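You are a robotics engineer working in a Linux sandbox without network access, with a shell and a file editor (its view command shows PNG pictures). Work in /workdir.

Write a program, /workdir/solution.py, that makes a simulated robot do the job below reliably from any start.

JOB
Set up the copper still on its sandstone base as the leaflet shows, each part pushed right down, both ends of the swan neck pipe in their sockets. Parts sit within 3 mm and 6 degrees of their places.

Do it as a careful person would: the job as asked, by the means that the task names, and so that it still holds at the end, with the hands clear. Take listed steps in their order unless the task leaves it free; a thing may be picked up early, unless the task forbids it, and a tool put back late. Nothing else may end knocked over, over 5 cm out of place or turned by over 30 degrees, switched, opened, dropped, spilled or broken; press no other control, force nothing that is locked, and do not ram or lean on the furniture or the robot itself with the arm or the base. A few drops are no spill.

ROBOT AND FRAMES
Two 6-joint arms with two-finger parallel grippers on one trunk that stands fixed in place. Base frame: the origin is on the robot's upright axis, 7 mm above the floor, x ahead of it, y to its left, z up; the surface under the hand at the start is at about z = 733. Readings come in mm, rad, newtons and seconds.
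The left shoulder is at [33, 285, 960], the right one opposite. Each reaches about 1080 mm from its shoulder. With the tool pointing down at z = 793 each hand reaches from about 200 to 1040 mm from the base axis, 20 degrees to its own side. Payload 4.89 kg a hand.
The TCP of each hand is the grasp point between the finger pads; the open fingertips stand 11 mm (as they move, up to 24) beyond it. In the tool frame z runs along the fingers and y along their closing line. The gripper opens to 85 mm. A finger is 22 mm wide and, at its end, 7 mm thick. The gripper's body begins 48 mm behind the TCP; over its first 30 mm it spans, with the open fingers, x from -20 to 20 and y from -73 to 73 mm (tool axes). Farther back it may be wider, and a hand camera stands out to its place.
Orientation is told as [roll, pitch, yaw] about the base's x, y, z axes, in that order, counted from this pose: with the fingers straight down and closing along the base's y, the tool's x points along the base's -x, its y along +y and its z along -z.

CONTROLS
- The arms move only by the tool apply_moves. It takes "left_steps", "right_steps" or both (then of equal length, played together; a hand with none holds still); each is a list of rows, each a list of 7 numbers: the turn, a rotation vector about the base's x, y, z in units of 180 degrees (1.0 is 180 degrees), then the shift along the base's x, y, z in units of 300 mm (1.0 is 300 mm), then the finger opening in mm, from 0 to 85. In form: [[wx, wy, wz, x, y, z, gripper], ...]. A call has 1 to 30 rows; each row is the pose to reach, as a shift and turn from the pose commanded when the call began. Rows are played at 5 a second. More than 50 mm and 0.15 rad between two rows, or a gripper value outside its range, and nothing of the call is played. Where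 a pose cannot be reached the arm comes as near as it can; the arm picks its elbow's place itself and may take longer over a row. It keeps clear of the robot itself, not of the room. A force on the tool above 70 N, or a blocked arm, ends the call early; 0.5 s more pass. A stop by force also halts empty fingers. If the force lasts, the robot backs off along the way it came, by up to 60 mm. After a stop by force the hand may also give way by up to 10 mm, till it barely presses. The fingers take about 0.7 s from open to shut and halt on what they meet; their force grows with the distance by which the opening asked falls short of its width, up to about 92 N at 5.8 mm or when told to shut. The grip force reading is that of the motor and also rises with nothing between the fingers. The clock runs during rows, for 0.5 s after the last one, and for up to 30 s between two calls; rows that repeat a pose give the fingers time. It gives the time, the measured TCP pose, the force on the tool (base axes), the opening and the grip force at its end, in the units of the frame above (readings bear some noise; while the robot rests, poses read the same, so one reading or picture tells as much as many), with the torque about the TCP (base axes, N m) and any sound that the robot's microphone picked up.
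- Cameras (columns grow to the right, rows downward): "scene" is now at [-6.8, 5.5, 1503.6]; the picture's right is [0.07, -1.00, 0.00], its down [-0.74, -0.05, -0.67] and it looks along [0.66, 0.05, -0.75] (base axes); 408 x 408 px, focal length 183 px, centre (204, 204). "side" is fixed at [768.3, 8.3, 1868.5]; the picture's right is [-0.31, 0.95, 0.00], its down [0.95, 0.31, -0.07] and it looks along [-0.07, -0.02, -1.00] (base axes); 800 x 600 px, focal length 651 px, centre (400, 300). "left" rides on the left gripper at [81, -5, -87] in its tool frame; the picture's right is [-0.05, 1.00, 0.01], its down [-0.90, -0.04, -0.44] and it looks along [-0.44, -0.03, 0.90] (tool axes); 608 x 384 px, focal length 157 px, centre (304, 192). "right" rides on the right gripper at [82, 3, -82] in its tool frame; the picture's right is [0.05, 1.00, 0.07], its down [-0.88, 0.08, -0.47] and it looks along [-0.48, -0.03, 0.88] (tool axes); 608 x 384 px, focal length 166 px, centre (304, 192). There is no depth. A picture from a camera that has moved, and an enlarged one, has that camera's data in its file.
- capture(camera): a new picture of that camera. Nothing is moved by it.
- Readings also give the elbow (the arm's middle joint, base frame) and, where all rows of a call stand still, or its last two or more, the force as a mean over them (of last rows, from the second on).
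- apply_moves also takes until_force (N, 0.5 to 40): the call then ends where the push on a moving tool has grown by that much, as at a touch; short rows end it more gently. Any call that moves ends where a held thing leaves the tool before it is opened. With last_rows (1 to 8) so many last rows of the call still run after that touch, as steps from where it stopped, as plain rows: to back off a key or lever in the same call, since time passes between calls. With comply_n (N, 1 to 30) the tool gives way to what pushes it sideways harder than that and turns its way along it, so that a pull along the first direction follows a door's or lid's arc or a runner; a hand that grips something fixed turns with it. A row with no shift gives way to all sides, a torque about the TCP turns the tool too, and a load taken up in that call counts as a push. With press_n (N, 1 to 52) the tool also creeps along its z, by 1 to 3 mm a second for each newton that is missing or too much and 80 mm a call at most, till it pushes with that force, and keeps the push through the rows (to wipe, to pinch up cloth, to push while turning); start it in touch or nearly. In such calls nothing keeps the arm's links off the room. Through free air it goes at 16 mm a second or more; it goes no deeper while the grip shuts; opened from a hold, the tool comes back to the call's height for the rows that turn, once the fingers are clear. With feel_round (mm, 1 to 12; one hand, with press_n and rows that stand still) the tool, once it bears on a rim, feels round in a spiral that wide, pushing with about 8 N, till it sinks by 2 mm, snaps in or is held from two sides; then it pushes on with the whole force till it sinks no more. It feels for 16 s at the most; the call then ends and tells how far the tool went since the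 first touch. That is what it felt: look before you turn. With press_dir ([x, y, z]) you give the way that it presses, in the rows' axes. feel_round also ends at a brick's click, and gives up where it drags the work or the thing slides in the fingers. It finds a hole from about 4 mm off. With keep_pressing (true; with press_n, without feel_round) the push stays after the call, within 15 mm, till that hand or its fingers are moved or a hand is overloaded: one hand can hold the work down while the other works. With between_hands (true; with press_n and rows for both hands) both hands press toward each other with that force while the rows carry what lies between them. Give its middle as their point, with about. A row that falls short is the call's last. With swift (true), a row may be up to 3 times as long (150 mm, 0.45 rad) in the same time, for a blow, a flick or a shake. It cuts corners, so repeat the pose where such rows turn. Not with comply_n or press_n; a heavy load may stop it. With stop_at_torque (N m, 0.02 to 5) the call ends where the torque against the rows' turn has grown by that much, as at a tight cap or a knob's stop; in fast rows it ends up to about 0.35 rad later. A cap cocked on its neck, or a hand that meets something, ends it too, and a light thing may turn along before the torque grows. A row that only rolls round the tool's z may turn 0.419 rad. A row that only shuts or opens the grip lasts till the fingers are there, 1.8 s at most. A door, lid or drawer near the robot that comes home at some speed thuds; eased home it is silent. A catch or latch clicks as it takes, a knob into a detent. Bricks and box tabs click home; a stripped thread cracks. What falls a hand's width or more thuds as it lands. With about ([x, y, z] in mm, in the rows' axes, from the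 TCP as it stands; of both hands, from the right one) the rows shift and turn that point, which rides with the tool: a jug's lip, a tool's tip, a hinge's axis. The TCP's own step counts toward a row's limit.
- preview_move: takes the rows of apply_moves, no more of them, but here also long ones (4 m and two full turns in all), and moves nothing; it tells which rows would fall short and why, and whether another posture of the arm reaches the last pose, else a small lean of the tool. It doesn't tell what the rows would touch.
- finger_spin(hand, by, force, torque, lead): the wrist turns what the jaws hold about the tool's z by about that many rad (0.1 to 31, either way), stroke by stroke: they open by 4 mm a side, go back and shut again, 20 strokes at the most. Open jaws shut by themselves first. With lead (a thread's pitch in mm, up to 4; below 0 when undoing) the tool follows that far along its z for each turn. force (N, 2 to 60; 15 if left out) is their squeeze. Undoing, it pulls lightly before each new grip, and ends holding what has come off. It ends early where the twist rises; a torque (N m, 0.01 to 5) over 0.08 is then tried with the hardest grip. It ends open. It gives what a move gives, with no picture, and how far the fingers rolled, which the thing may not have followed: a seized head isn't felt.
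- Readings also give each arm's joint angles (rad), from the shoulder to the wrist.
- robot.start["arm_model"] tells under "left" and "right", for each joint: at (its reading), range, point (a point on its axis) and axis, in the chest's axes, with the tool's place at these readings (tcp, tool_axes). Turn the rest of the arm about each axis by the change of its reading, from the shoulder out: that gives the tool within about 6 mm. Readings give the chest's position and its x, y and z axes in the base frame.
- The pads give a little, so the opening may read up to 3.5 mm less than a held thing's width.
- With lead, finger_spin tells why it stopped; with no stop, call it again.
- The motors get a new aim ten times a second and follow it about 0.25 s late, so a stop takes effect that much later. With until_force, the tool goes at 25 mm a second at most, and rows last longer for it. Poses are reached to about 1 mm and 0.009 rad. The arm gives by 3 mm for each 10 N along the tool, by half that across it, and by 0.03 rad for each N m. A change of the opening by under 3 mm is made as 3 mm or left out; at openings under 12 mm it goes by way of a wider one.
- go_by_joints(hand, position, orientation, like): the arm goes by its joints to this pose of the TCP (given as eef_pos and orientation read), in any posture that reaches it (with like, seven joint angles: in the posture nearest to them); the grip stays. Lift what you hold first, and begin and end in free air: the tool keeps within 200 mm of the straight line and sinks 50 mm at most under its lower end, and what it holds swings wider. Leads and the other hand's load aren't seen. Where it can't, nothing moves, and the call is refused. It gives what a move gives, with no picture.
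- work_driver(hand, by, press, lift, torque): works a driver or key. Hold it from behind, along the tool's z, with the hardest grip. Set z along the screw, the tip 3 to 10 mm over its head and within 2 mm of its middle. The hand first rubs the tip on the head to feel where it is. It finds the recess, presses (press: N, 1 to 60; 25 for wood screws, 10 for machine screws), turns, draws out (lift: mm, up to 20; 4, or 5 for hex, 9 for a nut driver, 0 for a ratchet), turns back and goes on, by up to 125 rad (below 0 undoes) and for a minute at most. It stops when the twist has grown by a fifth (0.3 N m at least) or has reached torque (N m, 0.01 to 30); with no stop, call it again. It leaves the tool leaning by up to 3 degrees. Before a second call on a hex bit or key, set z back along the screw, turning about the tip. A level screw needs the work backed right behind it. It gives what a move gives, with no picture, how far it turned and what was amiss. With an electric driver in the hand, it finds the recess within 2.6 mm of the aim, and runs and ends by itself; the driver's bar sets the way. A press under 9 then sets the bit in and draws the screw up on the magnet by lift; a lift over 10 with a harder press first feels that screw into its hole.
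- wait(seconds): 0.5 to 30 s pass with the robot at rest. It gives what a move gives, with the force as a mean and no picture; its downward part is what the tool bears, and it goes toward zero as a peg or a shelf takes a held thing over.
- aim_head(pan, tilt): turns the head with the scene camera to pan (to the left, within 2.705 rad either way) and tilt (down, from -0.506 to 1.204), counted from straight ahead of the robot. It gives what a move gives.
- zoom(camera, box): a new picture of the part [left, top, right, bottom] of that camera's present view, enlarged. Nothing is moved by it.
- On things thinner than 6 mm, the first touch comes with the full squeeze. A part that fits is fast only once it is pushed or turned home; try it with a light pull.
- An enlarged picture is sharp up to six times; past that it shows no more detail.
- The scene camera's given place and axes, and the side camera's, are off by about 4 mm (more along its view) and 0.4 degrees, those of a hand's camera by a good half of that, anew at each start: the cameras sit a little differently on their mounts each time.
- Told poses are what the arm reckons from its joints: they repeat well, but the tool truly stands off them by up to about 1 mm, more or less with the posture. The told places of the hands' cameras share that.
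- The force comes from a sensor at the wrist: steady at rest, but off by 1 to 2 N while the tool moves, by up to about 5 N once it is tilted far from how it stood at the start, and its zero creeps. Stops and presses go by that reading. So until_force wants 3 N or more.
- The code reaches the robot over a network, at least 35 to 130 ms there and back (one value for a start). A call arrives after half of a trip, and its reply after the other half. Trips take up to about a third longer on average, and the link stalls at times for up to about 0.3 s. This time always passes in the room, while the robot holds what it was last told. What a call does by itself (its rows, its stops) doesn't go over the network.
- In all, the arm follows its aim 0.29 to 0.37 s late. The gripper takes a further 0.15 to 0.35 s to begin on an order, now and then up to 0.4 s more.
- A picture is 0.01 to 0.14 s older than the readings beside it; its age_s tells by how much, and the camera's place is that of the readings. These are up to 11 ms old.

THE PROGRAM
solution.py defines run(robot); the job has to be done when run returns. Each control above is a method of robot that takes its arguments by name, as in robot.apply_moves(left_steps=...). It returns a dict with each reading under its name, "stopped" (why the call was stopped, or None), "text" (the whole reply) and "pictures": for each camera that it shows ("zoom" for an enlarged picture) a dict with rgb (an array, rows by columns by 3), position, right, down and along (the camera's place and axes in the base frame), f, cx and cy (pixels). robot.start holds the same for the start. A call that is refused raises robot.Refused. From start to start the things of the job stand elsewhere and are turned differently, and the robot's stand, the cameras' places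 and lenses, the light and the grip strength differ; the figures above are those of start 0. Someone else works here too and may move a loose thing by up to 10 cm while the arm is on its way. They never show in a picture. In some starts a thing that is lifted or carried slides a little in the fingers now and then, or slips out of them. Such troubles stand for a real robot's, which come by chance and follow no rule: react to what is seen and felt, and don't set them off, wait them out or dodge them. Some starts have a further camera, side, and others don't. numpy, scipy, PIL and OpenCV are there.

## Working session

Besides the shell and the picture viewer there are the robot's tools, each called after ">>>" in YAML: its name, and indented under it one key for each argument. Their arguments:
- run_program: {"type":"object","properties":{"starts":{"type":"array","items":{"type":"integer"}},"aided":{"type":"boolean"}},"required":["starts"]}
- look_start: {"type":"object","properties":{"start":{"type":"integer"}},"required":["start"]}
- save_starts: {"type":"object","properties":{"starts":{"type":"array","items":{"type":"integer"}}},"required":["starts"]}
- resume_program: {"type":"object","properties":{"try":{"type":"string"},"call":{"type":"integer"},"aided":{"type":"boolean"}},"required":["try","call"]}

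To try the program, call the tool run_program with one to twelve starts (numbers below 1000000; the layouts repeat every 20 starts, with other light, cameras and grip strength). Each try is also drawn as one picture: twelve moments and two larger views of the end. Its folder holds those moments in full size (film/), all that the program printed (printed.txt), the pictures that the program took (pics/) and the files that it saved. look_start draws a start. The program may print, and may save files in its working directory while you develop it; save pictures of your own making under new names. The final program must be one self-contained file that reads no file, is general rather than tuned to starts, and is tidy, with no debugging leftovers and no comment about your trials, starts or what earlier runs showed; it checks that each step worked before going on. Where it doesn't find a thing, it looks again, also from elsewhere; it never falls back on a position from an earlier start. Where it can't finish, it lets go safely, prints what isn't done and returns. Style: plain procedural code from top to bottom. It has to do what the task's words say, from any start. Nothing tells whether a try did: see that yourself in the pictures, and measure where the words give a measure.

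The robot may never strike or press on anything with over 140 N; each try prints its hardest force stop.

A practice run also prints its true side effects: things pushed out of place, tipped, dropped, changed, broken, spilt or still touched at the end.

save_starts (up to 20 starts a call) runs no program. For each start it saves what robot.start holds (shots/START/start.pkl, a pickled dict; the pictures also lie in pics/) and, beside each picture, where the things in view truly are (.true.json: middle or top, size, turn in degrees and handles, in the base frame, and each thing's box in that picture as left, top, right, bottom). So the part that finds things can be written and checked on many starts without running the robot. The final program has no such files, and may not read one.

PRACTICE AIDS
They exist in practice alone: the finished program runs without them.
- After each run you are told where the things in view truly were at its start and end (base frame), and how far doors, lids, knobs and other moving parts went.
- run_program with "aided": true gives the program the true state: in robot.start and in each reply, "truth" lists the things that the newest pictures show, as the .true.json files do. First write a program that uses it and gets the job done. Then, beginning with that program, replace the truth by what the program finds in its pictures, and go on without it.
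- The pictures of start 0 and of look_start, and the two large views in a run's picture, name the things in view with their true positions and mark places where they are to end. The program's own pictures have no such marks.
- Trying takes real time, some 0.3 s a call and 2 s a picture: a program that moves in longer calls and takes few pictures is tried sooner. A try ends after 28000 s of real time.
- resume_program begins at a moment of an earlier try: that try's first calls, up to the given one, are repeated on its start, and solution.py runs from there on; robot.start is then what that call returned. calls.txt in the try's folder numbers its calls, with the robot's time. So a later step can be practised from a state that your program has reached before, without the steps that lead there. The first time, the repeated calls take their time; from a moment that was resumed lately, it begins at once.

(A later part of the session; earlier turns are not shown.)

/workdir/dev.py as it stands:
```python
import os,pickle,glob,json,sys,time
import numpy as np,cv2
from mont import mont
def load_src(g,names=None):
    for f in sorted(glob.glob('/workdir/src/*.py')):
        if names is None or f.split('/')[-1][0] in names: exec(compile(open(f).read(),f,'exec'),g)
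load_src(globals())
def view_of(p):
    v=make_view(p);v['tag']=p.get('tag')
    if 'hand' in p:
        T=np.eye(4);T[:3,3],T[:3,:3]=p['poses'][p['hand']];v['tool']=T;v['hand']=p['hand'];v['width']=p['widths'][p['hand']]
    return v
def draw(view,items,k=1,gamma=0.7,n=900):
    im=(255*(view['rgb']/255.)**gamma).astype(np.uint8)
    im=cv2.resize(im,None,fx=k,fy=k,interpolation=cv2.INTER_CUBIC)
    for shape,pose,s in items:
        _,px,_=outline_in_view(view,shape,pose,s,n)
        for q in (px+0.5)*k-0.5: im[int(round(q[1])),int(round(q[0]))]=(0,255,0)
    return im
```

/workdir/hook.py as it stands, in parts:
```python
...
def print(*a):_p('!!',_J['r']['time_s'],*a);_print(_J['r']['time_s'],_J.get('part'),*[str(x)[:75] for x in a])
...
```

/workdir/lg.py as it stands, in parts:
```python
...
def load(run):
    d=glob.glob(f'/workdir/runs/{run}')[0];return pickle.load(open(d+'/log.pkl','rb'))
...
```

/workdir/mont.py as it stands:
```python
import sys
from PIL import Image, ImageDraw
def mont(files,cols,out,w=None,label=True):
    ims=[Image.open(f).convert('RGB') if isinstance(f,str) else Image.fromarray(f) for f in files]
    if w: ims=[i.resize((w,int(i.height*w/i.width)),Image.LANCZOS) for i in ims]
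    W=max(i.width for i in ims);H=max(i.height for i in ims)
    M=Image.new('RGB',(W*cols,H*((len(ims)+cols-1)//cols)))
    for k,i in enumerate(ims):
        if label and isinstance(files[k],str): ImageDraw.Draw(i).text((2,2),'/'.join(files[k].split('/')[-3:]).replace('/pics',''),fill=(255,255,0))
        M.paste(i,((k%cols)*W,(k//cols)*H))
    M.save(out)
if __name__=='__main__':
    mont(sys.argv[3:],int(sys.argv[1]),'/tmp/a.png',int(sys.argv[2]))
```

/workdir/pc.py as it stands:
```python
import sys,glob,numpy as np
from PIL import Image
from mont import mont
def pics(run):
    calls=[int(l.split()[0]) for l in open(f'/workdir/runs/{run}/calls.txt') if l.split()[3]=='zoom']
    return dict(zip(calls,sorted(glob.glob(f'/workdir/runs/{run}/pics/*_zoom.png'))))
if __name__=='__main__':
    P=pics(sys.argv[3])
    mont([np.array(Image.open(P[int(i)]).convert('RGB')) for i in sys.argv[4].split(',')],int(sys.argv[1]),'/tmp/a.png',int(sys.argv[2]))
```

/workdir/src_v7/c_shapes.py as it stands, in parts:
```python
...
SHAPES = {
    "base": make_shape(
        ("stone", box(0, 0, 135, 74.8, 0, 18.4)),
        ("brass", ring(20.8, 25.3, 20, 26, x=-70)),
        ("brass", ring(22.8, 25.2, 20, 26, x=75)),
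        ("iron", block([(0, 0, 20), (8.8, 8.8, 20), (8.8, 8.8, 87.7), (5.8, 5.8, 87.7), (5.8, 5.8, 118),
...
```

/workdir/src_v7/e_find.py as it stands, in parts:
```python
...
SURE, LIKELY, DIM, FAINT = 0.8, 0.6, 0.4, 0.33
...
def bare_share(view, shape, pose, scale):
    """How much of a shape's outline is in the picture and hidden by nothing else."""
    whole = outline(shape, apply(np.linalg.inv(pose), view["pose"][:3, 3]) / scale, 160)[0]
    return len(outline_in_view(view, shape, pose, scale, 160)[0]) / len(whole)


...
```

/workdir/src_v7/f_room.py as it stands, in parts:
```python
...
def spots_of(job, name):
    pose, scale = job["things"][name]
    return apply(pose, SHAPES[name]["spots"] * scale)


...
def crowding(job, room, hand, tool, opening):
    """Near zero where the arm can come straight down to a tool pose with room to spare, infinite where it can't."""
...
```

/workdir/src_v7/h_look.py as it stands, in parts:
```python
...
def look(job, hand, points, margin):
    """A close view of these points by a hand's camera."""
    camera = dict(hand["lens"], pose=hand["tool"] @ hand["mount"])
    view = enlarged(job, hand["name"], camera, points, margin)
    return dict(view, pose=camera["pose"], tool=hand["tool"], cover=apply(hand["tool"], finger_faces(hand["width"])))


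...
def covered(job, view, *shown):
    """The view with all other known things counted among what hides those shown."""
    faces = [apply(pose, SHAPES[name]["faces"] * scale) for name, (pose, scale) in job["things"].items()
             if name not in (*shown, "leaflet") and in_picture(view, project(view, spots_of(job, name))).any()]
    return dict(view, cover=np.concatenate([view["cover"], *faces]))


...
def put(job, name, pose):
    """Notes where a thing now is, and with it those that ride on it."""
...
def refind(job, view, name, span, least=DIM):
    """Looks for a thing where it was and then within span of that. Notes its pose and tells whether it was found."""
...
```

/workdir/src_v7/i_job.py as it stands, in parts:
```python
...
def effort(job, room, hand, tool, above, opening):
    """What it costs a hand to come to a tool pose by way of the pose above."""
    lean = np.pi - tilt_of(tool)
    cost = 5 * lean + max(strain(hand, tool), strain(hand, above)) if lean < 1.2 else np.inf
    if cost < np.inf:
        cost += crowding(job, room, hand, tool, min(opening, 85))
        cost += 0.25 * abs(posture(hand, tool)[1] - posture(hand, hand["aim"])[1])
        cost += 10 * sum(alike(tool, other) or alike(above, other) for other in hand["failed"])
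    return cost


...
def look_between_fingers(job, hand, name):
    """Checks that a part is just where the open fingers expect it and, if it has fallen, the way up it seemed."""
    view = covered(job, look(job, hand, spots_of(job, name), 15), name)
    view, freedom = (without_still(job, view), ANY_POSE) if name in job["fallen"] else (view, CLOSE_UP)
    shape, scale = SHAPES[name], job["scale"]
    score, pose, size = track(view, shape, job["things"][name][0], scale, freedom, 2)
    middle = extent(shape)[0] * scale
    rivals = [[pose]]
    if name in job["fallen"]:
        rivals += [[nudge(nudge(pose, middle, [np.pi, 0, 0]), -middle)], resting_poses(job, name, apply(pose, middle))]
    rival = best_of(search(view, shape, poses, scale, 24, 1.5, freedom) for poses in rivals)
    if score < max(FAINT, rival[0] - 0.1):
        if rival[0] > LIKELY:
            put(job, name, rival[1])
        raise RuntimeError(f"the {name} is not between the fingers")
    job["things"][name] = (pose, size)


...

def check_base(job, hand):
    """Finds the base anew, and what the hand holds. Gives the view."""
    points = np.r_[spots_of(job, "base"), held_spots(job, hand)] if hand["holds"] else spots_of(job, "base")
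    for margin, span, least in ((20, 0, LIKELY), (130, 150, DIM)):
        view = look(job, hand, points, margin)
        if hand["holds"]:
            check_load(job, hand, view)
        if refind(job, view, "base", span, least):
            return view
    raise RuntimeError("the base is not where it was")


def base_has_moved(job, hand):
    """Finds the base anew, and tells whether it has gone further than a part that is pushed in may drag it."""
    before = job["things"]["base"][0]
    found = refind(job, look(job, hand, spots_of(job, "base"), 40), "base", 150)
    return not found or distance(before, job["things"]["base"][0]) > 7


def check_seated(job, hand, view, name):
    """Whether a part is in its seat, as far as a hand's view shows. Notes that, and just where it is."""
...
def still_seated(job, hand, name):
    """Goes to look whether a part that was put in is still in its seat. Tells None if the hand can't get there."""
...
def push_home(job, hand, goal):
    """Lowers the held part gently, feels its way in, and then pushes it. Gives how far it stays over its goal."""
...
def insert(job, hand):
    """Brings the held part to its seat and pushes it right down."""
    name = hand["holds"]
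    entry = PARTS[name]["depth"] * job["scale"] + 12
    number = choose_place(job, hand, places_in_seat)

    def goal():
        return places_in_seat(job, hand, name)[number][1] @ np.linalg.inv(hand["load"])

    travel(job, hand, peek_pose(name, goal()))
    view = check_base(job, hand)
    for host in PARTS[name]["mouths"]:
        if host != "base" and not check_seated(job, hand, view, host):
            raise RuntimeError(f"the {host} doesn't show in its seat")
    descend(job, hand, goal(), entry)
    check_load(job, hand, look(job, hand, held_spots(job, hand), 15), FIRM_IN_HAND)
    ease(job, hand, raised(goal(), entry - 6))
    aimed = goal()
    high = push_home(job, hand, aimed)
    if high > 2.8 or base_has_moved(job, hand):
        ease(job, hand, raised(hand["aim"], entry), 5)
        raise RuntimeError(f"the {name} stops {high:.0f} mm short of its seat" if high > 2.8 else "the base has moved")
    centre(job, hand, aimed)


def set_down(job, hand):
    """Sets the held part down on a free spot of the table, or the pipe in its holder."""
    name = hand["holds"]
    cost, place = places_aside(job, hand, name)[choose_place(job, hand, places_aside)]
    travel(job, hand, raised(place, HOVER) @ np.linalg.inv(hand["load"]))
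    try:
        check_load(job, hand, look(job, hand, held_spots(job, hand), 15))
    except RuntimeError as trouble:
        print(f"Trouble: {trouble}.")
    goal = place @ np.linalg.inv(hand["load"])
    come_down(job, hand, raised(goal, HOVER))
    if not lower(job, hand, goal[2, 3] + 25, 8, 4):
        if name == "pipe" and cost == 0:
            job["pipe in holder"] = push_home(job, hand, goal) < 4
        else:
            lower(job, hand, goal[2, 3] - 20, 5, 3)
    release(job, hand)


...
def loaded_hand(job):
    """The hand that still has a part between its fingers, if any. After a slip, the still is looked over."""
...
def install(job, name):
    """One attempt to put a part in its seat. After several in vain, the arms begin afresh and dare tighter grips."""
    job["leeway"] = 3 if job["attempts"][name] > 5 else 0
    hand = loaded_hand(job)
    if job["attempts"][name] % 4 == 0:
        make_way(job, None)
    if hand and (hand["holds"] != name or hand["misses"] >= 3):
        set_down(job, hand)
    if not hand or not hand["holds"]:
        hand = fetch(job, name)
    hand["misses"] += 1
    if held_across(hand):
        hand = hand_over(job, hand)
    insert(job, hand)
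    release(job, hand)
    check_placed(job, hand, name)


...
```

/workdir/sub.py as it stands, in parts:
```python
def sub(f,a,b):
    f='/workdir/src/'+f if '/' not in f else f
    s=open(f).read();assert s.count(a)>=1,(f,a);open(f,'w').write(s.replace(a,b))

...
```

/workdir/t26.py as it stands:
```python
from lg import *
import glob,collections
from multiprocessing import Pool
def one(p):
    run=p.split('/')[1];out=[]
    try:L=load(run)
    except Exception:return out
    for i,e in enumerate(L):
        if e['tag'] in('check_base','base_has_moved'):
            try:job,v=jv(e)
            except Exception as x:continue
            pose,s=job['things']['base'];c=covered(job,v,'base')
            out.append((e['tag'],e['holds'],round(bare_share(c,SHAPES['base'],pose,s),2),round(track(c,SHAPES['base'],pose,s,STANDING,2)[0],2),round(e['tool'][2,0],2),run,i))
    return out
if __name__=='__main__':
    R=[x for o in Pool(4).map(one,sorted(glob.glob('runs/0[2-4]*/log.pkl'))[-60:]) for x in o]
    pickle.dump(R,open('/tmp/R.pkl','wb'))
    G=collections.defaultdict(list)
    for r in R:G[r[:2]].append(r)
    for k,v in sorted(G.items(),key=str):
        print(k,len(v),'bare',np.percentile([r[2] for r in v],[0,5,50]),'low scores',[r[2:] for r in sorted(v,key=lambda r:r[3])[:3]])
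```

```bash
cd /workdir && awk '/GRIP pipe/{f=1} f' runs/046_start210/trace.txt | grep -v "ease dev\|check_load pipe\|align_head" | head -110 | cut -c1-130; sed -i 's/try:job,v=jv(e)/try:job,v=J(e),V(e)/; s/Pool(4)/Pool(2)/' t26.py; timeout 550 python3 t26.py
```

```text
341.2 GRIP pipe left [912.4 -70.5 848.1] yaw -70 lean -43
    63 refind T holder 0.90 [ 0.8 -1.6  0. ] 0.998
344.8 GRIP pipe left [913.2 -72.2 848.1] yaw -70 lean -43
    lower 8 False z 847.7 dev [-0.2  0.3 -0.4] [0.5, 0.0, -0.9]
    64 look_between_fingers T pipe 0.83 [-1.1 -0.5 -0. ] 1.007
    64 <genexpr> pipe 0.81 [-0.6 -0.9 -0. ] 1.007
    66 check_load T pipe 0.88 [1.9 0.8 0. ] 1.007
    load change [ 0.1  2.  -0.1] [-1.3  0.   0.1] w 14.8
    66 refind T base 0.86 [ 0.7 -0.4  0. ] 0.999
    bare 0.94
    66 check_seated T dome 0.87 [ 0.6 -0.3  0.4] 1.000
    66 check_seated dome 0.87 [ 0.2 -0.1  0.5] 1.000
    SEATED dome True [0.2 1. ] tilt 0.7
    bare 0.83
    66 check_seated T cooler 0.88 [-0.3 -0.4 -0.1] 1.000
    66 check_seated cooler 0.88 [ 1.2  0.1 -0.1] 1.000
    SEATED cooler True [0.3 0.2] tilt 1.4
    lower 8 False z 1006.4 dev [ 0.4 -0.3 -0.1] [0.5, -0.4, -1.8]
    68 check_load T pipe 0.81 [ 0. -0. -0.] 1.007
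    load change [ 0.6 -1.9  0.1] [ 1.3  0.7 -0.8] w 14.8
    lower 4 True z 983.7 dev [ 0.4 -0.2  0. ] [0.5, 0.1, -1.8]
    lower 15 True z 982.6 dev [ 0.5 -0.5  0. ] [0.5, -0.1, -0.7]
    HIGH pipe -1.1 369.7
    69 refind T base 0.00 [ 0.1 -0.5  0. ] 1.000
    69 refind base 0.23 [-24.3 -24.3  -0. ] 1.000
    69 with_riders T base 0.43 [0.4 2.9 0. ] 1.000
    69 FIND base 0.25 [707.4  34.1 749.4] 0
    69 with_riders T base 0.16 [-0.8  0.3 -0. ] 1.000
!! 372.1 Trouble: the base has moved.
    71 check_load T pipe 0.79 [0.9 0.3 0. ] 1.007
    load change [ 0.8  0.6 -1.7] [-0.3  1.2  0.1] w 14.8
    71 refind T base 0.35 [ 1.4 -2.2  0. ] 1.000
    71 refind base 0.53 [23.6 21.7 -0. ] 1.000
    71 with_riders T base 0.93 [ 0.2 -0.6  0. ] 0.999
    bare 1.0
    71 check_seated T dome 0.88 [-0.   0.9  0.6] 1.000
    71 check_seated dome 0.87 [ 0.5 -0.4  0.2] 1.000
    SEATED dome True [-0.6  1.3] tilt 0.9
    bare 0.75
    71 check_seated T cooler 0.89 [-1.1  0.  -0.1] 1.000
    71 check_seated cooler 0.90 [-0.2  0.1 -0. ] 1.000
    SEATED cooler True [-0.2 -0.8] tilt 1.0
    lower 8 False z 1005.5 dev [ 0.3 -0.1 -0.4] [-0.1, -0.4, -2.3]
    73 check_load T pipe 0.87 [-0.  0. -0.] 1.007
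    load change [ 0. -0.  0.] [ 0.  -0.  -0.1] w 14.8
    lower 4 True z 986.5 dev [0.1 0.6 0. ] [0.2, -1.1, -0.5]
    lower 6 True z 982.4 dev [0.2 0.8 0. ] [0.0, -0.7, 0.0]
    lower 15 True z 982.4 dev [0.2 0.5 0. ] [0.7, -0.7, 0.2]
    HIGH pipe -0.4 391.0
    74 refind T base 0.00 [0.1 0.1 0. ] 1.000
    74 refind base 0.17 [-24.3 -24.1  -0. ] 1.000
    74 with_riders T base 0.39 [-0.1 -0.6 -0. ] 1.000
    74 FIND base 0.29 [705.2  23.8 749.4] 0
    74 with_riders T base 0.21 [-1.  -0.7  0. ] 1.000
!! 393.5 Trouble: the base has moved.
    76 check_load T pipe 0.81 [0.8 0.3 0. ] 1.007
    load change [ 1.3  0.3 -0.7] [-0.   1.8 -0. ] w 14.8
    76 refind T base 0.93 [-0.5  0.2 -0. ] 1.000
    bare 0.93
    76 check_seated T dome 0.87 [0.2 1.  0.5] 1.000
    76 check_seated dome 0.88 [0.4 1.9 0.5] 1.000
    SEATED dome True [-1.5  1.8] tilt 0.7
    bare 0.9
    76 check_seated T cooler 0.86 [ 0.   0.3 -0. ] 1.000
    76 check_seated cooler 0.86 [-0.1  0.4 -0. ] 1.000
    SEATED cooler True [-0.5 -1. ] tilt 1.4
    lower 8 False z 1005.6 dev [-0.  -0.1 -0.4] [1.0, 0.0, -1.3]
    78 check_load T pipe 0.90 [ 0.1  0.1 -0. ] 1.007
    load change [ 0.   0.1 -0. ] [-0.  0. -0.] w 14.8
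    lower 4 True z 982.0 dev [ 0.4 -0.3  0. ] [0.9, -0.3, -0.8]
    lower 15 True z 981.7 dev [ 0.8 -0.8  0. ] [0.8, -0.3, 0.1]
    HIGH pipe -1.1 411.0
    79 refind T base 0.00 [0.6 0.2 0. ] 1.000
    79 refind base 0.21 [-24.4  22.5  -0. ] 1.000
    79 with_riders T base 0.12 [ 0.4 -3.3 -0. ] 1.000
    79 FIND base 0.27 [710.3  17.1 749.4] 0
    79 with_riders T base 0.15 [-1.   0.5  0. ] 1.000
!! 413.5 Trouble: the base has moved.
    81 check_load T pipe 0.88 [-3.5 -1.2  0. ] 1.007
    load change [ 2.  -4.4 -1.2] [ 2.   1.  -2.2] w 14.8
    lower 8 False z 872.3 dev [ 0.5 -0.1 -0.3] [1.0, -0.4, -1.5]
    lower 4 True z 855.8 dev [0.2 0.2 0. ] [1.3, -0.1, -0.3]
    lower 6 True z 855.2 dev [0.3 0.4 0. ] [0.6, -0.2, -0.7]
    lower 9 True z 852.9 dev [1.2 1.  0. ] [0.3, 0.3, 0.3]
455.8 EXTRA {'the left tool went since the first touch': [-1.0, 5.7, -1.1]}
    FEEL [-2.2  5.  -1.1]
    lower 15 True z 851.7 dev [0.7 0.4 0. ] [1.5, 0.1, 1.5]
    lower 30 True z 851.3 dev [2.  0.9 0. ] [1.7, -0.3, 1.4]
    HIGH pipe 3.7 460.9
    82 refind T holder 0.40 [ 0.3 -0.4  0. ] 0.999
    82 refind holder 0.88 [-5.   4.5 -0. ] 1.000
    82 with_riders T holder 0.92 [-0.  0. -0.] 1.000
473.3 GRIP pipe left [909.2 -70.5 849.4] yaw -70 lean -29
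    83 refind T holder 0.83 [ 0.1 -1.1  0. ] 0.998
482.6 GRIP pipe left [909.3 -71.6 849.4] yaw -70 lean -29
    lower 8 False z 849.2 dev [ 0.4  0.1 -0.2] [1.2, 0.7, 0.2]
    84 look_between_fingers T pipe 0.14 [-3.8 -0.3  1.7] 1.000
    84 <genexpr> pipe 0.38 [ 4.4 -0.9  2.8] 1.000
    84 <genexpr> pipe 0.28 [22.3  1.   0.1] 1.000
    84 <genexpr> pipe 0.52 [-37.6   0.6  -1.4] 1.000
!! 486.6 Trouble: the pipe is not between the fingers.
    85 refind T holder 0.90 [-0.2  1.1 -0. ] 1.001
498.0 GRIP pipe left [909.2 -70.6 849.4] yaw -70 lean -29
    86 refind T holder 0.82 [ 0.4 -1.   0. ] 0.998
507.0 GRIP pipe left [909.6 -71.6 849.4] yaw -70 lean -29
    lower 8 False z 849.4 dev [0.1 0.1 0. ] [1.3, 0.3, -0.7]
    87 look_between_fingers T pipe 0.14 [0.7 4.5 2.3] 1.000
    87 <genexpr> pipe 0.34 [12.4 -9.  -0.3] 1.000
    87 <genexpr> pipe 0.19 [22.9 22.4 -4.7] 1.000
    87 <genexpr> pipe 0.50 [-62.6  40.2   4.5] 1.000
('base_has_moved', 'bracket') 22 bare [0.27 0.3  0.36] low scores [(0.46, np.float64(0.77), np.float64(0.01), '040_start25', 14), (0.46, np.float64(0.8), np.float64(-0.01), '031_start177', 94), (0.52, np.float64(0.8), np.float64(-0.2), '041_start12', 122)]
('base_has_moved', 'burner') 37 bare [0.28 0.34 0.55] low scores [(0.5, np.float64(0.69), np.float64(-0.0), '034_start200', 17), (0.65, np.float64(0.87), np.float64(-0.02), '031_start176', 20), (0.55, np.float64(0.89), np.float64(0.02), '038_start28', 22)]
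('base_has_moved', 'column') 26 bare [0.29 0.31 0.61] low scores [(0.68, np.float64(0.9), np.float64(-0.02), '041_start11', 59), (0.61, np.float64(0.93), np.float64(-0.02), '028_start173', 53), (0.32, np.float64(0.93), np.float64(-0.0), '041_start12', 54)]
('base_has_moved', 'cooler') 19 bare [0.36 0.36 0.43] low scores [(0.48, np.float64(0.85), np.float64(0.03), '038_start28', 132), (0.46, np.float64(0.88), np.float64(0.01), '025_start168', 92), (0.4, np.float64(0.89), np.float64(0.0), '023_start167', 57)]
('base_has_moved', 'dome') 23 bare [0.26 0.3  0.64] low scores [(0.75, np.float64(0.91), np.float64(-0.01), '031_start176', 57), (0.52, np.float64(0.91), np.float64(0.0), '031_start177', 70), (0.26, np.float64(0.93), np.float64(-0.0), '023_start167', 39)]
('base_has_moved', 'flask') 22 bare [0.3  0.33 0.46] low scores [(0.47, np.float64(0.85), np.float64(-0.26), '038_start25', 88), (0.49, np.float64(0.86), np.float64(-0.24), '038_start28', 105), (0.54, np.float64(0.9), np.float64(0.25), '046_start212', 47)]
('base_has_moved', 'pipe') 20 bare [0.04 0.04 0.38] low scores [(0.06, np.float64(0.0), np.float64(-0.69), '046_start210', 69), (0.04, np.float64(0.0), np.float64(-0.71), '046_start210', 74), (0.04, np.float64(0.0), np.float64(-0.73), '046_start210', 79)]
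('base_has_moved', 'pot') 34 bare [0.11 0.33 0.53] low scores [(0.33, np.float64(0.92), np.float64(0.07), '027_start171', 38), (0.72, np.float64(0.92), np.float64(-0.03), '036_start5', 37), (0.68, np.float64(0.93), np.float64(-0.02), '031_start177', 43)]
('base_has_moved', 'stove') 35 bare [0.31 0.32 0.59] low scores [(0.33, np.float64(0.61), np.float64(0.0), '034_start200', 35), (0.31, np.float64(0.65), np.float64(-0.0), '036_start6', 32), (0.36, np.float64(0.68), np.float64(0.01), '035_start1', 32)]
('check_base', 'bracket') 31 bare [0.37 0.4  0.59] low scores [(0.41, np.float64(0.05), np.float64(0.14), '039_start25', 26), (0.37, np.float64(0.24), np.float64(0.14), '039_start25', 7), (0.39, np.float64(0.56), np.float64(0.15), '039_start25', 9)]
('check_base', 'burner') 59 bare [0.38 0.48 0.82] low scores [(0.76, np.float64(0.77), np.float64(-0.0), '022_start172', 12), (0.76, np.float64(0.78), np.float64(-0.0), '029_start172', 12), (0.76, np.float64(0.79), np.float64(-0.0), '028_start172', 12)]
('check_base', 'column') 39 bare [0.31 0.51 0.74] low scores [(0.7, np.float64(0.47), np.float64(-0.0), '036_start7', 58), (0.74, np.float64(0.53), np.float64(-0.0), '025_start170', 51), (0.72, np.float64(0.55), np.float64(0.0), '041_start10', 57)]
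('check_base', 'cooler') 21 bare [0.33 0.35 0.4 ] low scores [(0.38, np.float64(0.71), np.float64(0.0), '038_start28', 130), (0.43, np.float64(0.76), np.float64(0.0), '041_start12', 133), (0.41, np.float64(0.76), np.float64(-0.0), '046_start212', 57)]
('check_base', 'dome') 28 bare [0.2  0.41 0.74] low scores [(0.74, np.float64(0.52), np.float64(0.0), '038_start27', 54), (0.75, np.float64(0.63), np.float64(0.0), '046_start218', 51), (0.63, np.float64(0.64), np.float64(0.25), '036_start6', 68)]
('check_base', 'flask') 25 bare [0.61 0.66 0.73] low scores [(0.76, np.float64(0.86), np.float64(-0.24), '038_start28', 97), (0.73, np.float64(0.88), np.float64(0.0), '031_start177', 79), (0.72, np.float64(0.89), np.float64(0.0), '025_start169', 80)]
('check_base', 'pipe') 23 bare [0.23 0.23 0.47] low scores [(0.23, np.float64(0.35), np.float64(-0.69), '046_start210', 70), (0.47, np.float64(0.55), np.float64(-0.0), '032_start177', 3), (0.49, np.float64(0.77), np.float64(0.68), '043_start10', 24)]
('check_base', 'pot') 46 bare [0.07 0.54 0.88] low scores [(0.07, np.float64(0.0), np.float64(-0.68), '036_start6', 91), (0.9, np.float64(0.48), np.float64(0.0), '025_start171', 37), (0.86, np.float64(0.49), np.float64(-0.0), '035_start1', 40)]
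('check_base', 'stove') 46 bare [0.39 0.42 0.82] low scores [(0.86, np.float64(0.64), np.float64(-0.0), '035_start1', 25), (0.49, np.float64(0.65), np.float64(-0.0), '038_start28', 31), (0.79, np.float64(0.66), np.float64(0.0), '046_start218', 18)]
('check_base', None) 207 bare [0.19 0.34 0.61] low scores [(0.66, np.float64(0.45), np.float64(-0.14), '036_start6', 71), (0.75, np.float64(0.66), np.float64(0.0), '031_start177', 63), (0.87, np.float64(0.85), np.float64(0.0), '036_start5', 20)]
```

```bash
cd /workdir && python3 - <<'E'
from sub import *
sub('i_job.py','''def check_base(job, hand):''','''def shows_base(job, view):
    return bare_share(covered(job, view, "base"), SHAPES["base"], *job["things"]["base"]) > 0.15


def check_base(job, hand):''')
sub('i_job.py','''        if refind(job, view, "base", span, least):
            return view
    raise RuntimeError("the base is not where it was")''','''        if shows_base(job, view) and refind(job, view, "base", span, least):
            return view
    raise RuntimeError("the base doesn't show where it was")''')
sub('i_job.py','''    """Finds the base anew, and tells whether it has gone further than a part that is pushed in may drag it."""
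    before = job["things"]["base"][0]
    found = refind(job, look(job, hand, spots_of(job, "base"), 40), "base", 150)
''','''    """Finds the base anew if it is in sight, and tells whether it has gone further than a push may drag it."""
    before, view = job["things"]["base"][0], look(job, hand, spots_of(job, "base"), 40)
    found = not shows_base(job, view) or refind(job, view, "base", 150)
''')
sub('i_job.py','''        if host != "base" and not check_seated(job, hand, view, host):''','''        if host != "base" and not (check_seated(job, hand, view, host) or still_seated(job, hand, host)):''')
sub('i_job.py','''    """What it costs a hand to come to a tool pose by way of the pose above."""''','''    """What it costs a hand to come to a tool pose by way of the pose above. A camera that hangs low sees little."""''')
sub('i_job.py','''        cost += crowding(job, room, hand, tool, min(opening, 85))
''','''        cost += crowding(job, room, hand, tool, min(opening, 85)) + 20 * max(-tool[2, 0] - 0.3, 0)
''')
sub('i_job.py','''        if rival[0] > LIKELY:
            put(job, name, rival[1])
''','''        if rival[0] > LIKELY:
            put(job, name, rival[1])
        job["pipe in holder"] &= not (name == "pipe" and name in job["fallen"])
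''')
sub('i_job.py','''push_home(job, hand, goal) < 4''','''push_home(job, hand, goal) < 2''')
sub('i_job.py','''    hand = loaded_hand(job)
    if job["attempts"][name] % 4 == 0:''','''    hand = loaded_hand(job)
    if hand:
        hand["failed"].append(hand["aim"])
    if job["attempts"][name] % 4 == 0:''')
E
./build.sh
python3 - <<'E'
from pc import *
for r in('045_start212','045_start213','045_start219','045_start218'):
    L=[l.split() for l in open(f'runs/{r}/calls.txt')]
    print(r,' '.join(l[0] if l[3]=='zoom' else '.' for l in L[34:]).replace('. ','.'))
E
```

```text
045_start212 .36 ..39 .41 .43 ..46 ...50 ..53 ...57 ..60 ..63 ..66 ...70 ..73 ...77 ..80 ..83 ..86 ...90 ..93 ...97 ...101 .103 ..106 ...110 ..113 ...117 ...121 .123 ..126 ...130 ..133 ...137 ...141 .143 ..146 ...150 ..153 ...157 ..160 ...164 ..167 ...171 ..174 ....179 ..182 .184 ..187 ...191 ..194 ...198 ...202 .204 ..207 ...211 212 ..215 216 ...220 ...224 225 .227 228 .230 231 .
045_start213 .36 ..39 ...43 ..46 ...50 ..53 .55 ..58 ...62 ..65 ...69 ...73 .75 ..78 ...82 ..85 ...89 ..92 ..95 ..98 .100 .102 ..105 ...109 ..112 ...116 ...120 .122 ..125 ...129 ..132 ...136 ...140 .142 ..145 ...149 ..152 ...156 ..159 .161 ..164 ...168 ..171 ....176 ..179 ..182 ..185 ...189 ..192 ...196 ...200 ..203 ..206 ...210 211 ..214 215 ...219 ...223 224 .226 227 .229 230 .
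045_start219 .36 ..39 ...43 ..46 ...50 ..53 ..56 ..59 .61 .63 ..66 ...70 ..73 ...77 ..80 .82 ..85 ...89 ..92 ...96 ...100 .102 ..105 ...109 ..112 ...116 ...120 ..123 ..126 ...130 ..133 ...137 ...141 ..144 ..147 ...151 ..154 ...158 ..161 .163 ..166 ...170 ..173 ....178 ..181 .183 ..186 ...190 ..193 ...197 ...201 ..204 ..207 ...211 212 ..215 216 ...220 ...224 225 .227 228 .230 231 .
045_start218 .36 ..39 ...43 ..46 ...50 ...54 .56 ..59 ...63 ..66 ...70 ..73 .75 ..78 ...82 ..85 ...89 ...93 .95 ..98 ...102 ..105 ...109 ...113 .115 ..118 ...122 ..125 ...129 ...133 ..136 ..139 ...143 ..146 ...150 ...154 .156 ..159 ...163 ..166 ....171 ..174 .176 ..179 ...183 ..186 ...190 ...194 .196 ..199 ...203 204 ..207 208 ......215 ...219 220 .222 ..225 ....230 231 ..234 235 ......242 ...246 247 .249 250 .252 253 ..256 .258 ..261 ....266 267 ..270 271 ...275 ...279 280 .282 283 .285 286 .
```

```bash
cd /workdir && python3 - <<'E'
from pc import *
ims=[]
for r,ids in(('045_start212',(36,39,41,46)),('045_start213',(95,98,100,105)),('045_start219',(56,59,61,66))):
    P=pics(r);ims+=[np.array(Image.open(P[i]).convert('RGB')) for i in ids]
mont(ims,4,'/tmp/a.png',420)
E
```

```text
(no output)
```

View /tmp/a.png

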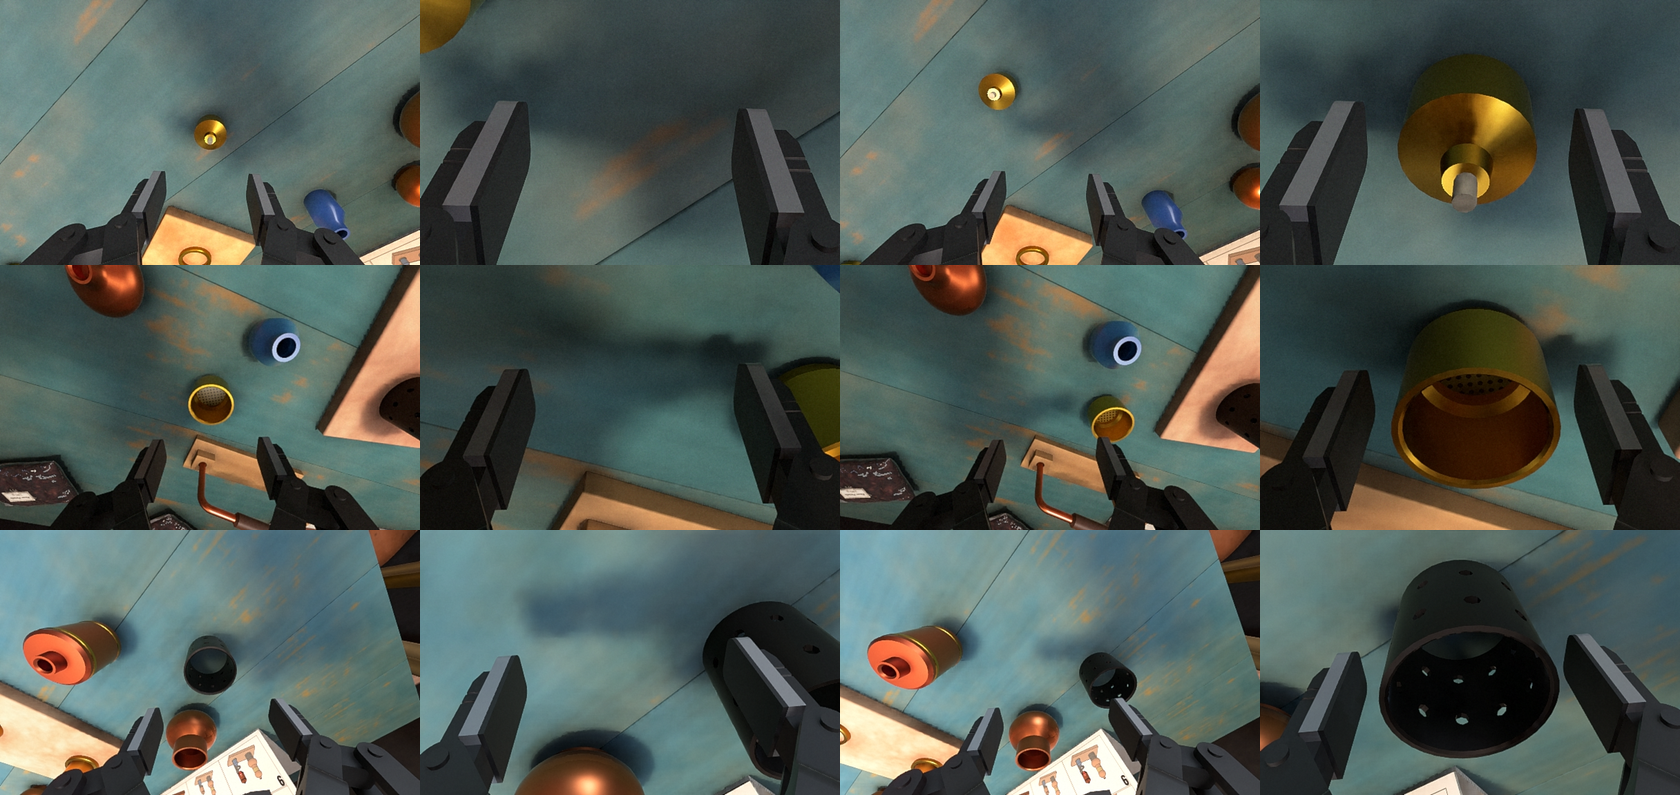

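>>> run_program:
  starts: [210]
  aided: true

```text
start 210: the program ran to its end; ended at 613 s after 327 calls; force stops 0; side effects: none; picture: runs/047_start210/film.png
truly, at the start (base frame, mm): sandstone still base middle [701.0, 122.0, 805.0], turned -69.0 degrees; brass spirit burner middle [751.0, 485.0, 768.0], turned -53.0 degrees; iron stove drum middle [619.0, -273.0, 776.0], turned -173.0 degrees; copper still pot middle [689.0, -158.0, 784.0], turned 119.0 degrees; brass herb column middle [526.0, -250.0, 768.0], turned 92.0 degrees; copper onion dome middle [743.0, 358.0, 777.0], turned 97.0 degrees; blue scent flask middle [484.0, 129.0, 778.0], turned 148.0 degrees; iron ring bracket middle [575.0, -3.0, 761.0], turned -87.0 degrees; copper cooler drum middle [429.0, 293.0, 790.0], turned 128.0 degrees; copper swan neck pipe middle [916.0, -82.0, 808.0], turned -70.0 degrees
truly, at the end (base frame, mm): sandstone still base middle [701.0, 122.0, 805.0], turned -69.0 degrees; brass spirit burner middle [677.0, 182.0, 787.0], turned 81.0 degrees; iron stove drum middle [678.0, 183.0, 795.0], turned -173.0 degrees; copper still pot middle [678.0, 184.0, 849.0], turned 142.0 degrees; brass herb column middle [678.0, 184.0, 893.0], turned 115.0 degrees; copper onion dome middle [677.0, 183.0, 931.0], turned 90.0 degrees; blue scent flask middle [726.0, 57.0, 796.0], turned 88.0 degrees; iron ring bracket middle [740.0, 62.0, 842.0], turned -69.0 degrees; copper cooler drum middle [726.0, 57.0, 869.0], turned 148.0 degrees; copper swan neck pipe middle [701.0, 120.0, 943.0], turned -69.0 degrees
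68.0 burner Trouble: stopped in row 10 (left hand): the held thing left the tool; the c
148.3 burner Trouble: the burner is not between the fingers.
164.6 burner Trouble: the burner is not between the fingers.
185.0 burner Trouble: the burner is not between the fingers.
201.3 burner Trouble: the burner is not between the fingers.
217.7 burner Trouble: the burner is not between the fingers.
576.2 pipe Trouble: the pipe stops 3 mm short of its seat.
612.5 pipe The still is set up.
ENDS burn 0.8/0 stov 0.9/0 pot 1.8/0 colu 2.0/0 dome 0.7/0 flas 1.0/0 brac 1.0/2 cool 0.5/2 pipe 1.0/1
cpu 124
```

```bash
cd /workdir && python3 - <<'E'
import pickle
r,n='046_start210','pipe'
S=[s for s in pickle.load(open(f'runs/{r}/states.pkl','rb')) if s[1]==n]
print([(k,s[0]) for k,s in enumerate(S)])
print([l for l in open(f'runs/{r}/calls.txt') if 484<float(l.split()[1])<499 or 410<float(l.split()[1])<420])
E
grep GRIP runs/047_start210/trace.txt | tail -3
```

```text
[(0, 341.2), (1, 372.1), (2, 393.5), (3, 413.5), (4, 486.6), (5, 510.9), (6, 535.2), (7, 561.4), (8, 585.9), (9, 611.2), (10, 635.9), (11, 661.8)]
['257 411.0 s apply_moves\n', '258 411.1 s zoom\n', '259 413.5 s apply_moves\n', '260 414.8 s apply_moves\n', '261 418.9 s apply_moves\n', '281 484.5 s apply_moves\n', '282 486.6 s apply_moves\n', '283 486.7 s zoom\n', '284 492.9 s apply_moves\n', '285 493.8 s apply_moves\n', '286 498.0 s apply_moves\n', '287 498.1 s zoom\n']
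492.7 GRIP cooler left [429.5 292.5 812.2] yaw -44 lean -0
520.8 GRIP pipe left [902.4 -74.4 851.3] yaw 112 lean 29
526.2 GRIP pipe left [912.  -71.8 850. ] yaw 110 lean 43
```

```bash
cd /workdir && awk '/!! 68.0/{f=1} /GRIP stove/{f=0} f' runs/047_start210/trace.txt | grep -v "ease dev\|align_head" | head -64 | cut -c1-110; echo ....; awk '/GRIP pipe/{f=1} f' runs/047_start210/trace.txt | grep -v "ease dev\|check_load pipe\|align_head\|bare\|check_seated" | head -40 | cut -c1-130
```

```text
!! 68.0 Trouble: stopped in row 10 (left hand): the held thing left the tool; the commanded pose is now the me
    12 find_at_home burner 0.49 [-41.2 -30.5  20.5] 1.000
    12 FIND burner 0.80 [756.8 105.9 799.4] 132
    12 FIND burner 0.77 [753.  105.5 803.1] 132
72.8 GRIP burner right [739.4 118.2 794.2] yaw 150 lean 31
    13 refind T burner 0.87 [-0.4  0.4 -2.5] 1.000
    13 find_at_home burner 0.16 [  3.9 -12.   -0.4] 1.000
    13 refind T base 0.97 [ 0.1  0.1 -0. ] 0.995
    13 refind T bracket 0.84 [ 0.6  1.4 -0. ] 0.999
107.3 GRIP burner right [739.  118.9 795.3] yaw 149 lean 28
    lower 8 False z 795.4 dev [-0.4 -0.   0.1] [-0.1, 0.3, 0.1]
    14 look_between_fingers T burner 0.94 [-0.2  0.2 -1. ] 1.000
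    14 <genexpr> burner 0.94 [0.  0.  0.1] 1.000
    14 <genexpr> burner 0.68 [11.4 -6.3 10.6] 1.000
    14 <genexpr> burner 0.53 [-5.5 -2.4 11.7] 1.000
    15 check_load T burner 0.87 [ 0.3 -0.2 -0.1] 1.000
    15 check_load burner 0.94 [10.5  0.  26.7] 1.000
    15 check_load burner 0.94 [ 0. -0.  0.] 1.000
    load change [-0.4  0.3 -0.5] [0.2 4.  0.4] w 35.1
    lower 8 False z 809.2 dev [0.2 0.2 0. ] [0.2, -0.9, 0.2]
    lower 5 True z 783.4 dev [0.4 0.5 0. ] [-0.2, -0.8, 1.4]
133.7 GRIP burner right [408.6 -89.5 779.7] yaw -0 lean -33
    16 refind T burner 0.82 [ 2.5 -1.1 -1.1] 1.000
    16 find_at_home burner 0.52 [-28.2 -21.    0.8] 1.000
    16 refind T base 0.92 [-3.  -1.9 -0. ] 0.998
    16 refind T holder 0.86 [-7.6  0.3 -0. ] 1.000
    16 refind T pot 0.72 [-0.6 -0.6  0. ] 0.999
    16 refind pot 0.73 [-0.6 -0.6  0. ] 0.999
    16 refind T dome 0.82 [-4.9 -2.2 -0. ] 0.995
    16 refind T column 0.91 [1.  0.2 0. ] 1.003
    16 refind T stove 0.87 [ 0.2  0.5 -0. ] 0.999
    16 refind T bracket 0.88 [-1.5 -1.8  0. ] 0.998
    16 refind T flask 0.92 [-0.9 -1.4  0. ] 0.991
141.7 GRIP burner right [408.9 -90.5 780.5] yaw -0 lean -33
    lower 8 False z 780.9 dev [ 0.  -0.1  0.4] [-0.1, 0.6, -0.2]
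    17 look_between_fingers T burner 0.87 [ 1.5 -0.1 -0.6] 1.000
    17 <genexpr> burner 0.88 [ 0.  0. -0.] 1.000
    17 <genexpr> burner 0.98 [16.8 -0.  -0.1] 1.000
    17 <genexpr> burner 0.97 [-19.8   4.7  -6.5] 1.000
!! 148.3 Trouble: the burner is not between the fingers.
    18 refind T burner 0.71 [ 0.2  0.4 -5.5] 1.000
    18 refind burner 0.71 [ 0.2  0.4 -5.5] 1.000
    18 find_at_home burner 0.00
    18 FIND burner 0.76 [440.5 -90.9 768.7] 91
    18 FIND burner 0.00
    18 refind T column 0.95 [-0.8  0.1  0. ] 1.000
152.7 GRIP burner right [409.4 -90.5 780.4] yaw -1 lean -33
    19 refind T burner 0.83 [ 1.8  0.2 -2.5] 1.000
    19 find_at_home burner 0.51 [-27.1 -28.3   3.2] 1.000
    19 refind T base 0.92 [-0.2 -0.2 -0. ] 0.999
    19 refind T holder 0.86 [-1.4 -0.4 -0. ] 1.000
    19 refind T pot 0.74 [-1.3 -0.3  0. ] 0.997
    19 refind pot 0.74 [-1.3 -0.3  0. ] 0.997
    19 refind T dome 0.81 [-0.4  0.4 -0. ] 0.996
    19 refind T column 0.91 [ 0.2  0.3 -0. ] 1.002
    19 refind T stove 0.87 [-0.6  0.4  0. ] 0.997
    19 refind T bracket 0.87 [-0.3 -0.8  0. ] 0.997
    19 refind T flask 0.94 [-0.  -0.1 -0. ] 0.992
157.9 GRIP burner right [408.7 -90.5 780.5] yaw 0 lean -33
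    lower 8 False z 781.0 dev [ 0.3 -0.2  0.5] [0.2, 0.6, 0.4]
    20 look_between_fingers T burner 0.88 [ 1.8  0.  -0.6] 1.000
    20 <genexpr> burner 0.88 [ 0.  0. -0.] 1.000
    20 <genexpr> burner 0.98 [16.8 -0.1 -0.1] 1.000
    20 <genexpr> burner 0.98 [-19.8   4.7  -6.5] 1.000
....
520.8 GRIP pipe left [902.4 -74.4 851.3] yaw 112 lean 29
    82 refind T holder 0.24 [-0.6  0.5  0. ] 1.000
    82 refind holder 0.83 [10.5 -0.5 -0. ] 0.998
    82 with_riders T holder 0.90 [-0.  0.  0.] 0.998
526.2 GRIP pipe left [912.  -71.8 850. ] yaw 110 lean 43
    lower 8 False z 849.7 dev [ 0.2  0.2 -0.3] [0.9, 0.8, -1.1]
    83 look_between_fingers T pipe 0.90 [0.1 0.7 0. ] 0.999
    83 <genexpr> pipe 0.90 [-0.  0.  0.] 0.998
    85 check_load T pipe 0.86 [1.6 0.5 0. ] 0.999
    load change [ 0.  -1.7  0. ] [0.9 0.  1.1] w 14.8
    85 refind T base 0.96 [-0.9  0.1 -0. ] 0.999
    SEATED dome True [-0.7  1.9] tilt 0.3
    SEATED cooler True [-0.9 -0.2] tilt 1.1
    lower 8 False z 1009.0 dev [-0.  -0.   0.4] [0.0, 0.4, -1.5]
    87 check_load T pipe 0.88 [ 0.1  0.1 -0. ] 0.999
    load change [-0.  -0.1 -0. ] [-0.  -0.   0.2] w 14.8
    lower 4 True z 992.5 dev [ 0.1 -0.3  0. ] [0.7, 0.1, -2.0]
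    lower 6 True z 989.7 dev [-0.6 -0.   0. ] [0.7, -1.5, 1.2]
    lower 9 True z 989.3 dev [-0.7 -0.5  0. ] [0.2, -0.8, 0.8]
570.0 EXTRA {'the left tool went since the first touch': [-2.8, -2.9, -0.5]}
    FEEL [-1.9 -2.2 -0.2]
    lower 15 True z 989.1 dev [ 0.1 -0.3  0. ] [1.7, -1.1, 1.2]
    lower 30 True z 988.3 dev [-0.5 -0.8  0. ] [1.9, -0.2, 1.1]
    HIGH pipe 2.8 574.5
!! 576.2 Trouble: the pipe stops 3 mm short of its seat.
    89 check_load T pipe 0.72 [ 1.4  0.5 -0. ] 0.999
    load change [-3.5 -3.2 -1.8] [ 1.7 -2.9  1.7] w 14.8
    89 refind T base 0.94 [ 0.5 -0.1  0. ] 0.998
    SEATED dome True [-2.4  1.5] tilt 0.5
    SEATED cooler True [-1.7 -1.6] tilt 1.8
    lower 8 False z 1008.9 dev [ 0.2 -0.8 -0.5] [0.2, -0.2, -1.4]
    91 check_load T pipe 0.83 [ 0.3  0.1 -0. ] 0.999
    load change [-0.1 -0.8 -3.1] [-0.  -1.7  0.7] w 14.8
    lower 4 True z 983.6 dev [ 0.1 -0.   0. ] [-0.1, 0.0, 0.3]
    lower 15 True z 983.6 dev [-0.  -0.1  0. ] [0.1, 0.5, -0.3]
    HIGH pipe -0.3 594.1
    92 refind T base 0.88 [-0.5  0.5 -0. ] 0.999
    CENTRE [1.6 0.6 0.1] [-0.9  0.4  0.5]
    SEATED pipe True [-1.6 -0.4] tilt 0.5
    95 refind T base 0.96 [ 1.1 -0.8  0. ] 0.999
```

```bash
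cd /workdir && python3 - <<'E'
from lg import *
L=load('047_start210');print([(i,e['tag'][:12],e['t']) for i,e in enumerate(L) if 13<i<40])
E
python3 lg.py 3 560 047_start210:15,16,17,17n,19,20,29,32,35
```

```text
[(14, 'look_between', 114.0), (15, 'set_down', 121.5), (16, 'look_before_', 141.7), (17, 'look_between', 148.3), (18, 'look_before_', 152.7), (19, 'look_before_', 157.9), (20, 'look_between', 164.6), (21, 'look_before_', 173.0), (22, 'look_before_', 178.3), (23, 'look_between', 185.0), (24, 'look_before_', 189.4), (25, 'look_before_', 194.6), (26, 'look_between', 201.3), (27, 'look_before_', 205.6), (28, 'look_before_', 211.0), (29, 'look_between', 217.7), (30, 'look_before_', 221.9), (31, 'look_before_', 227.3), (32, 'look_between', 234.0), (33, 'set_down', 242.5), (34, 'look_before_', 258.5), (35, 'look_between', 263.4), (36, 'check_base', 271.5), (37, 'insert', 275.4), (38, 'base_has_mov', 281.9), (39, 'check_placed', 286.9)]
```

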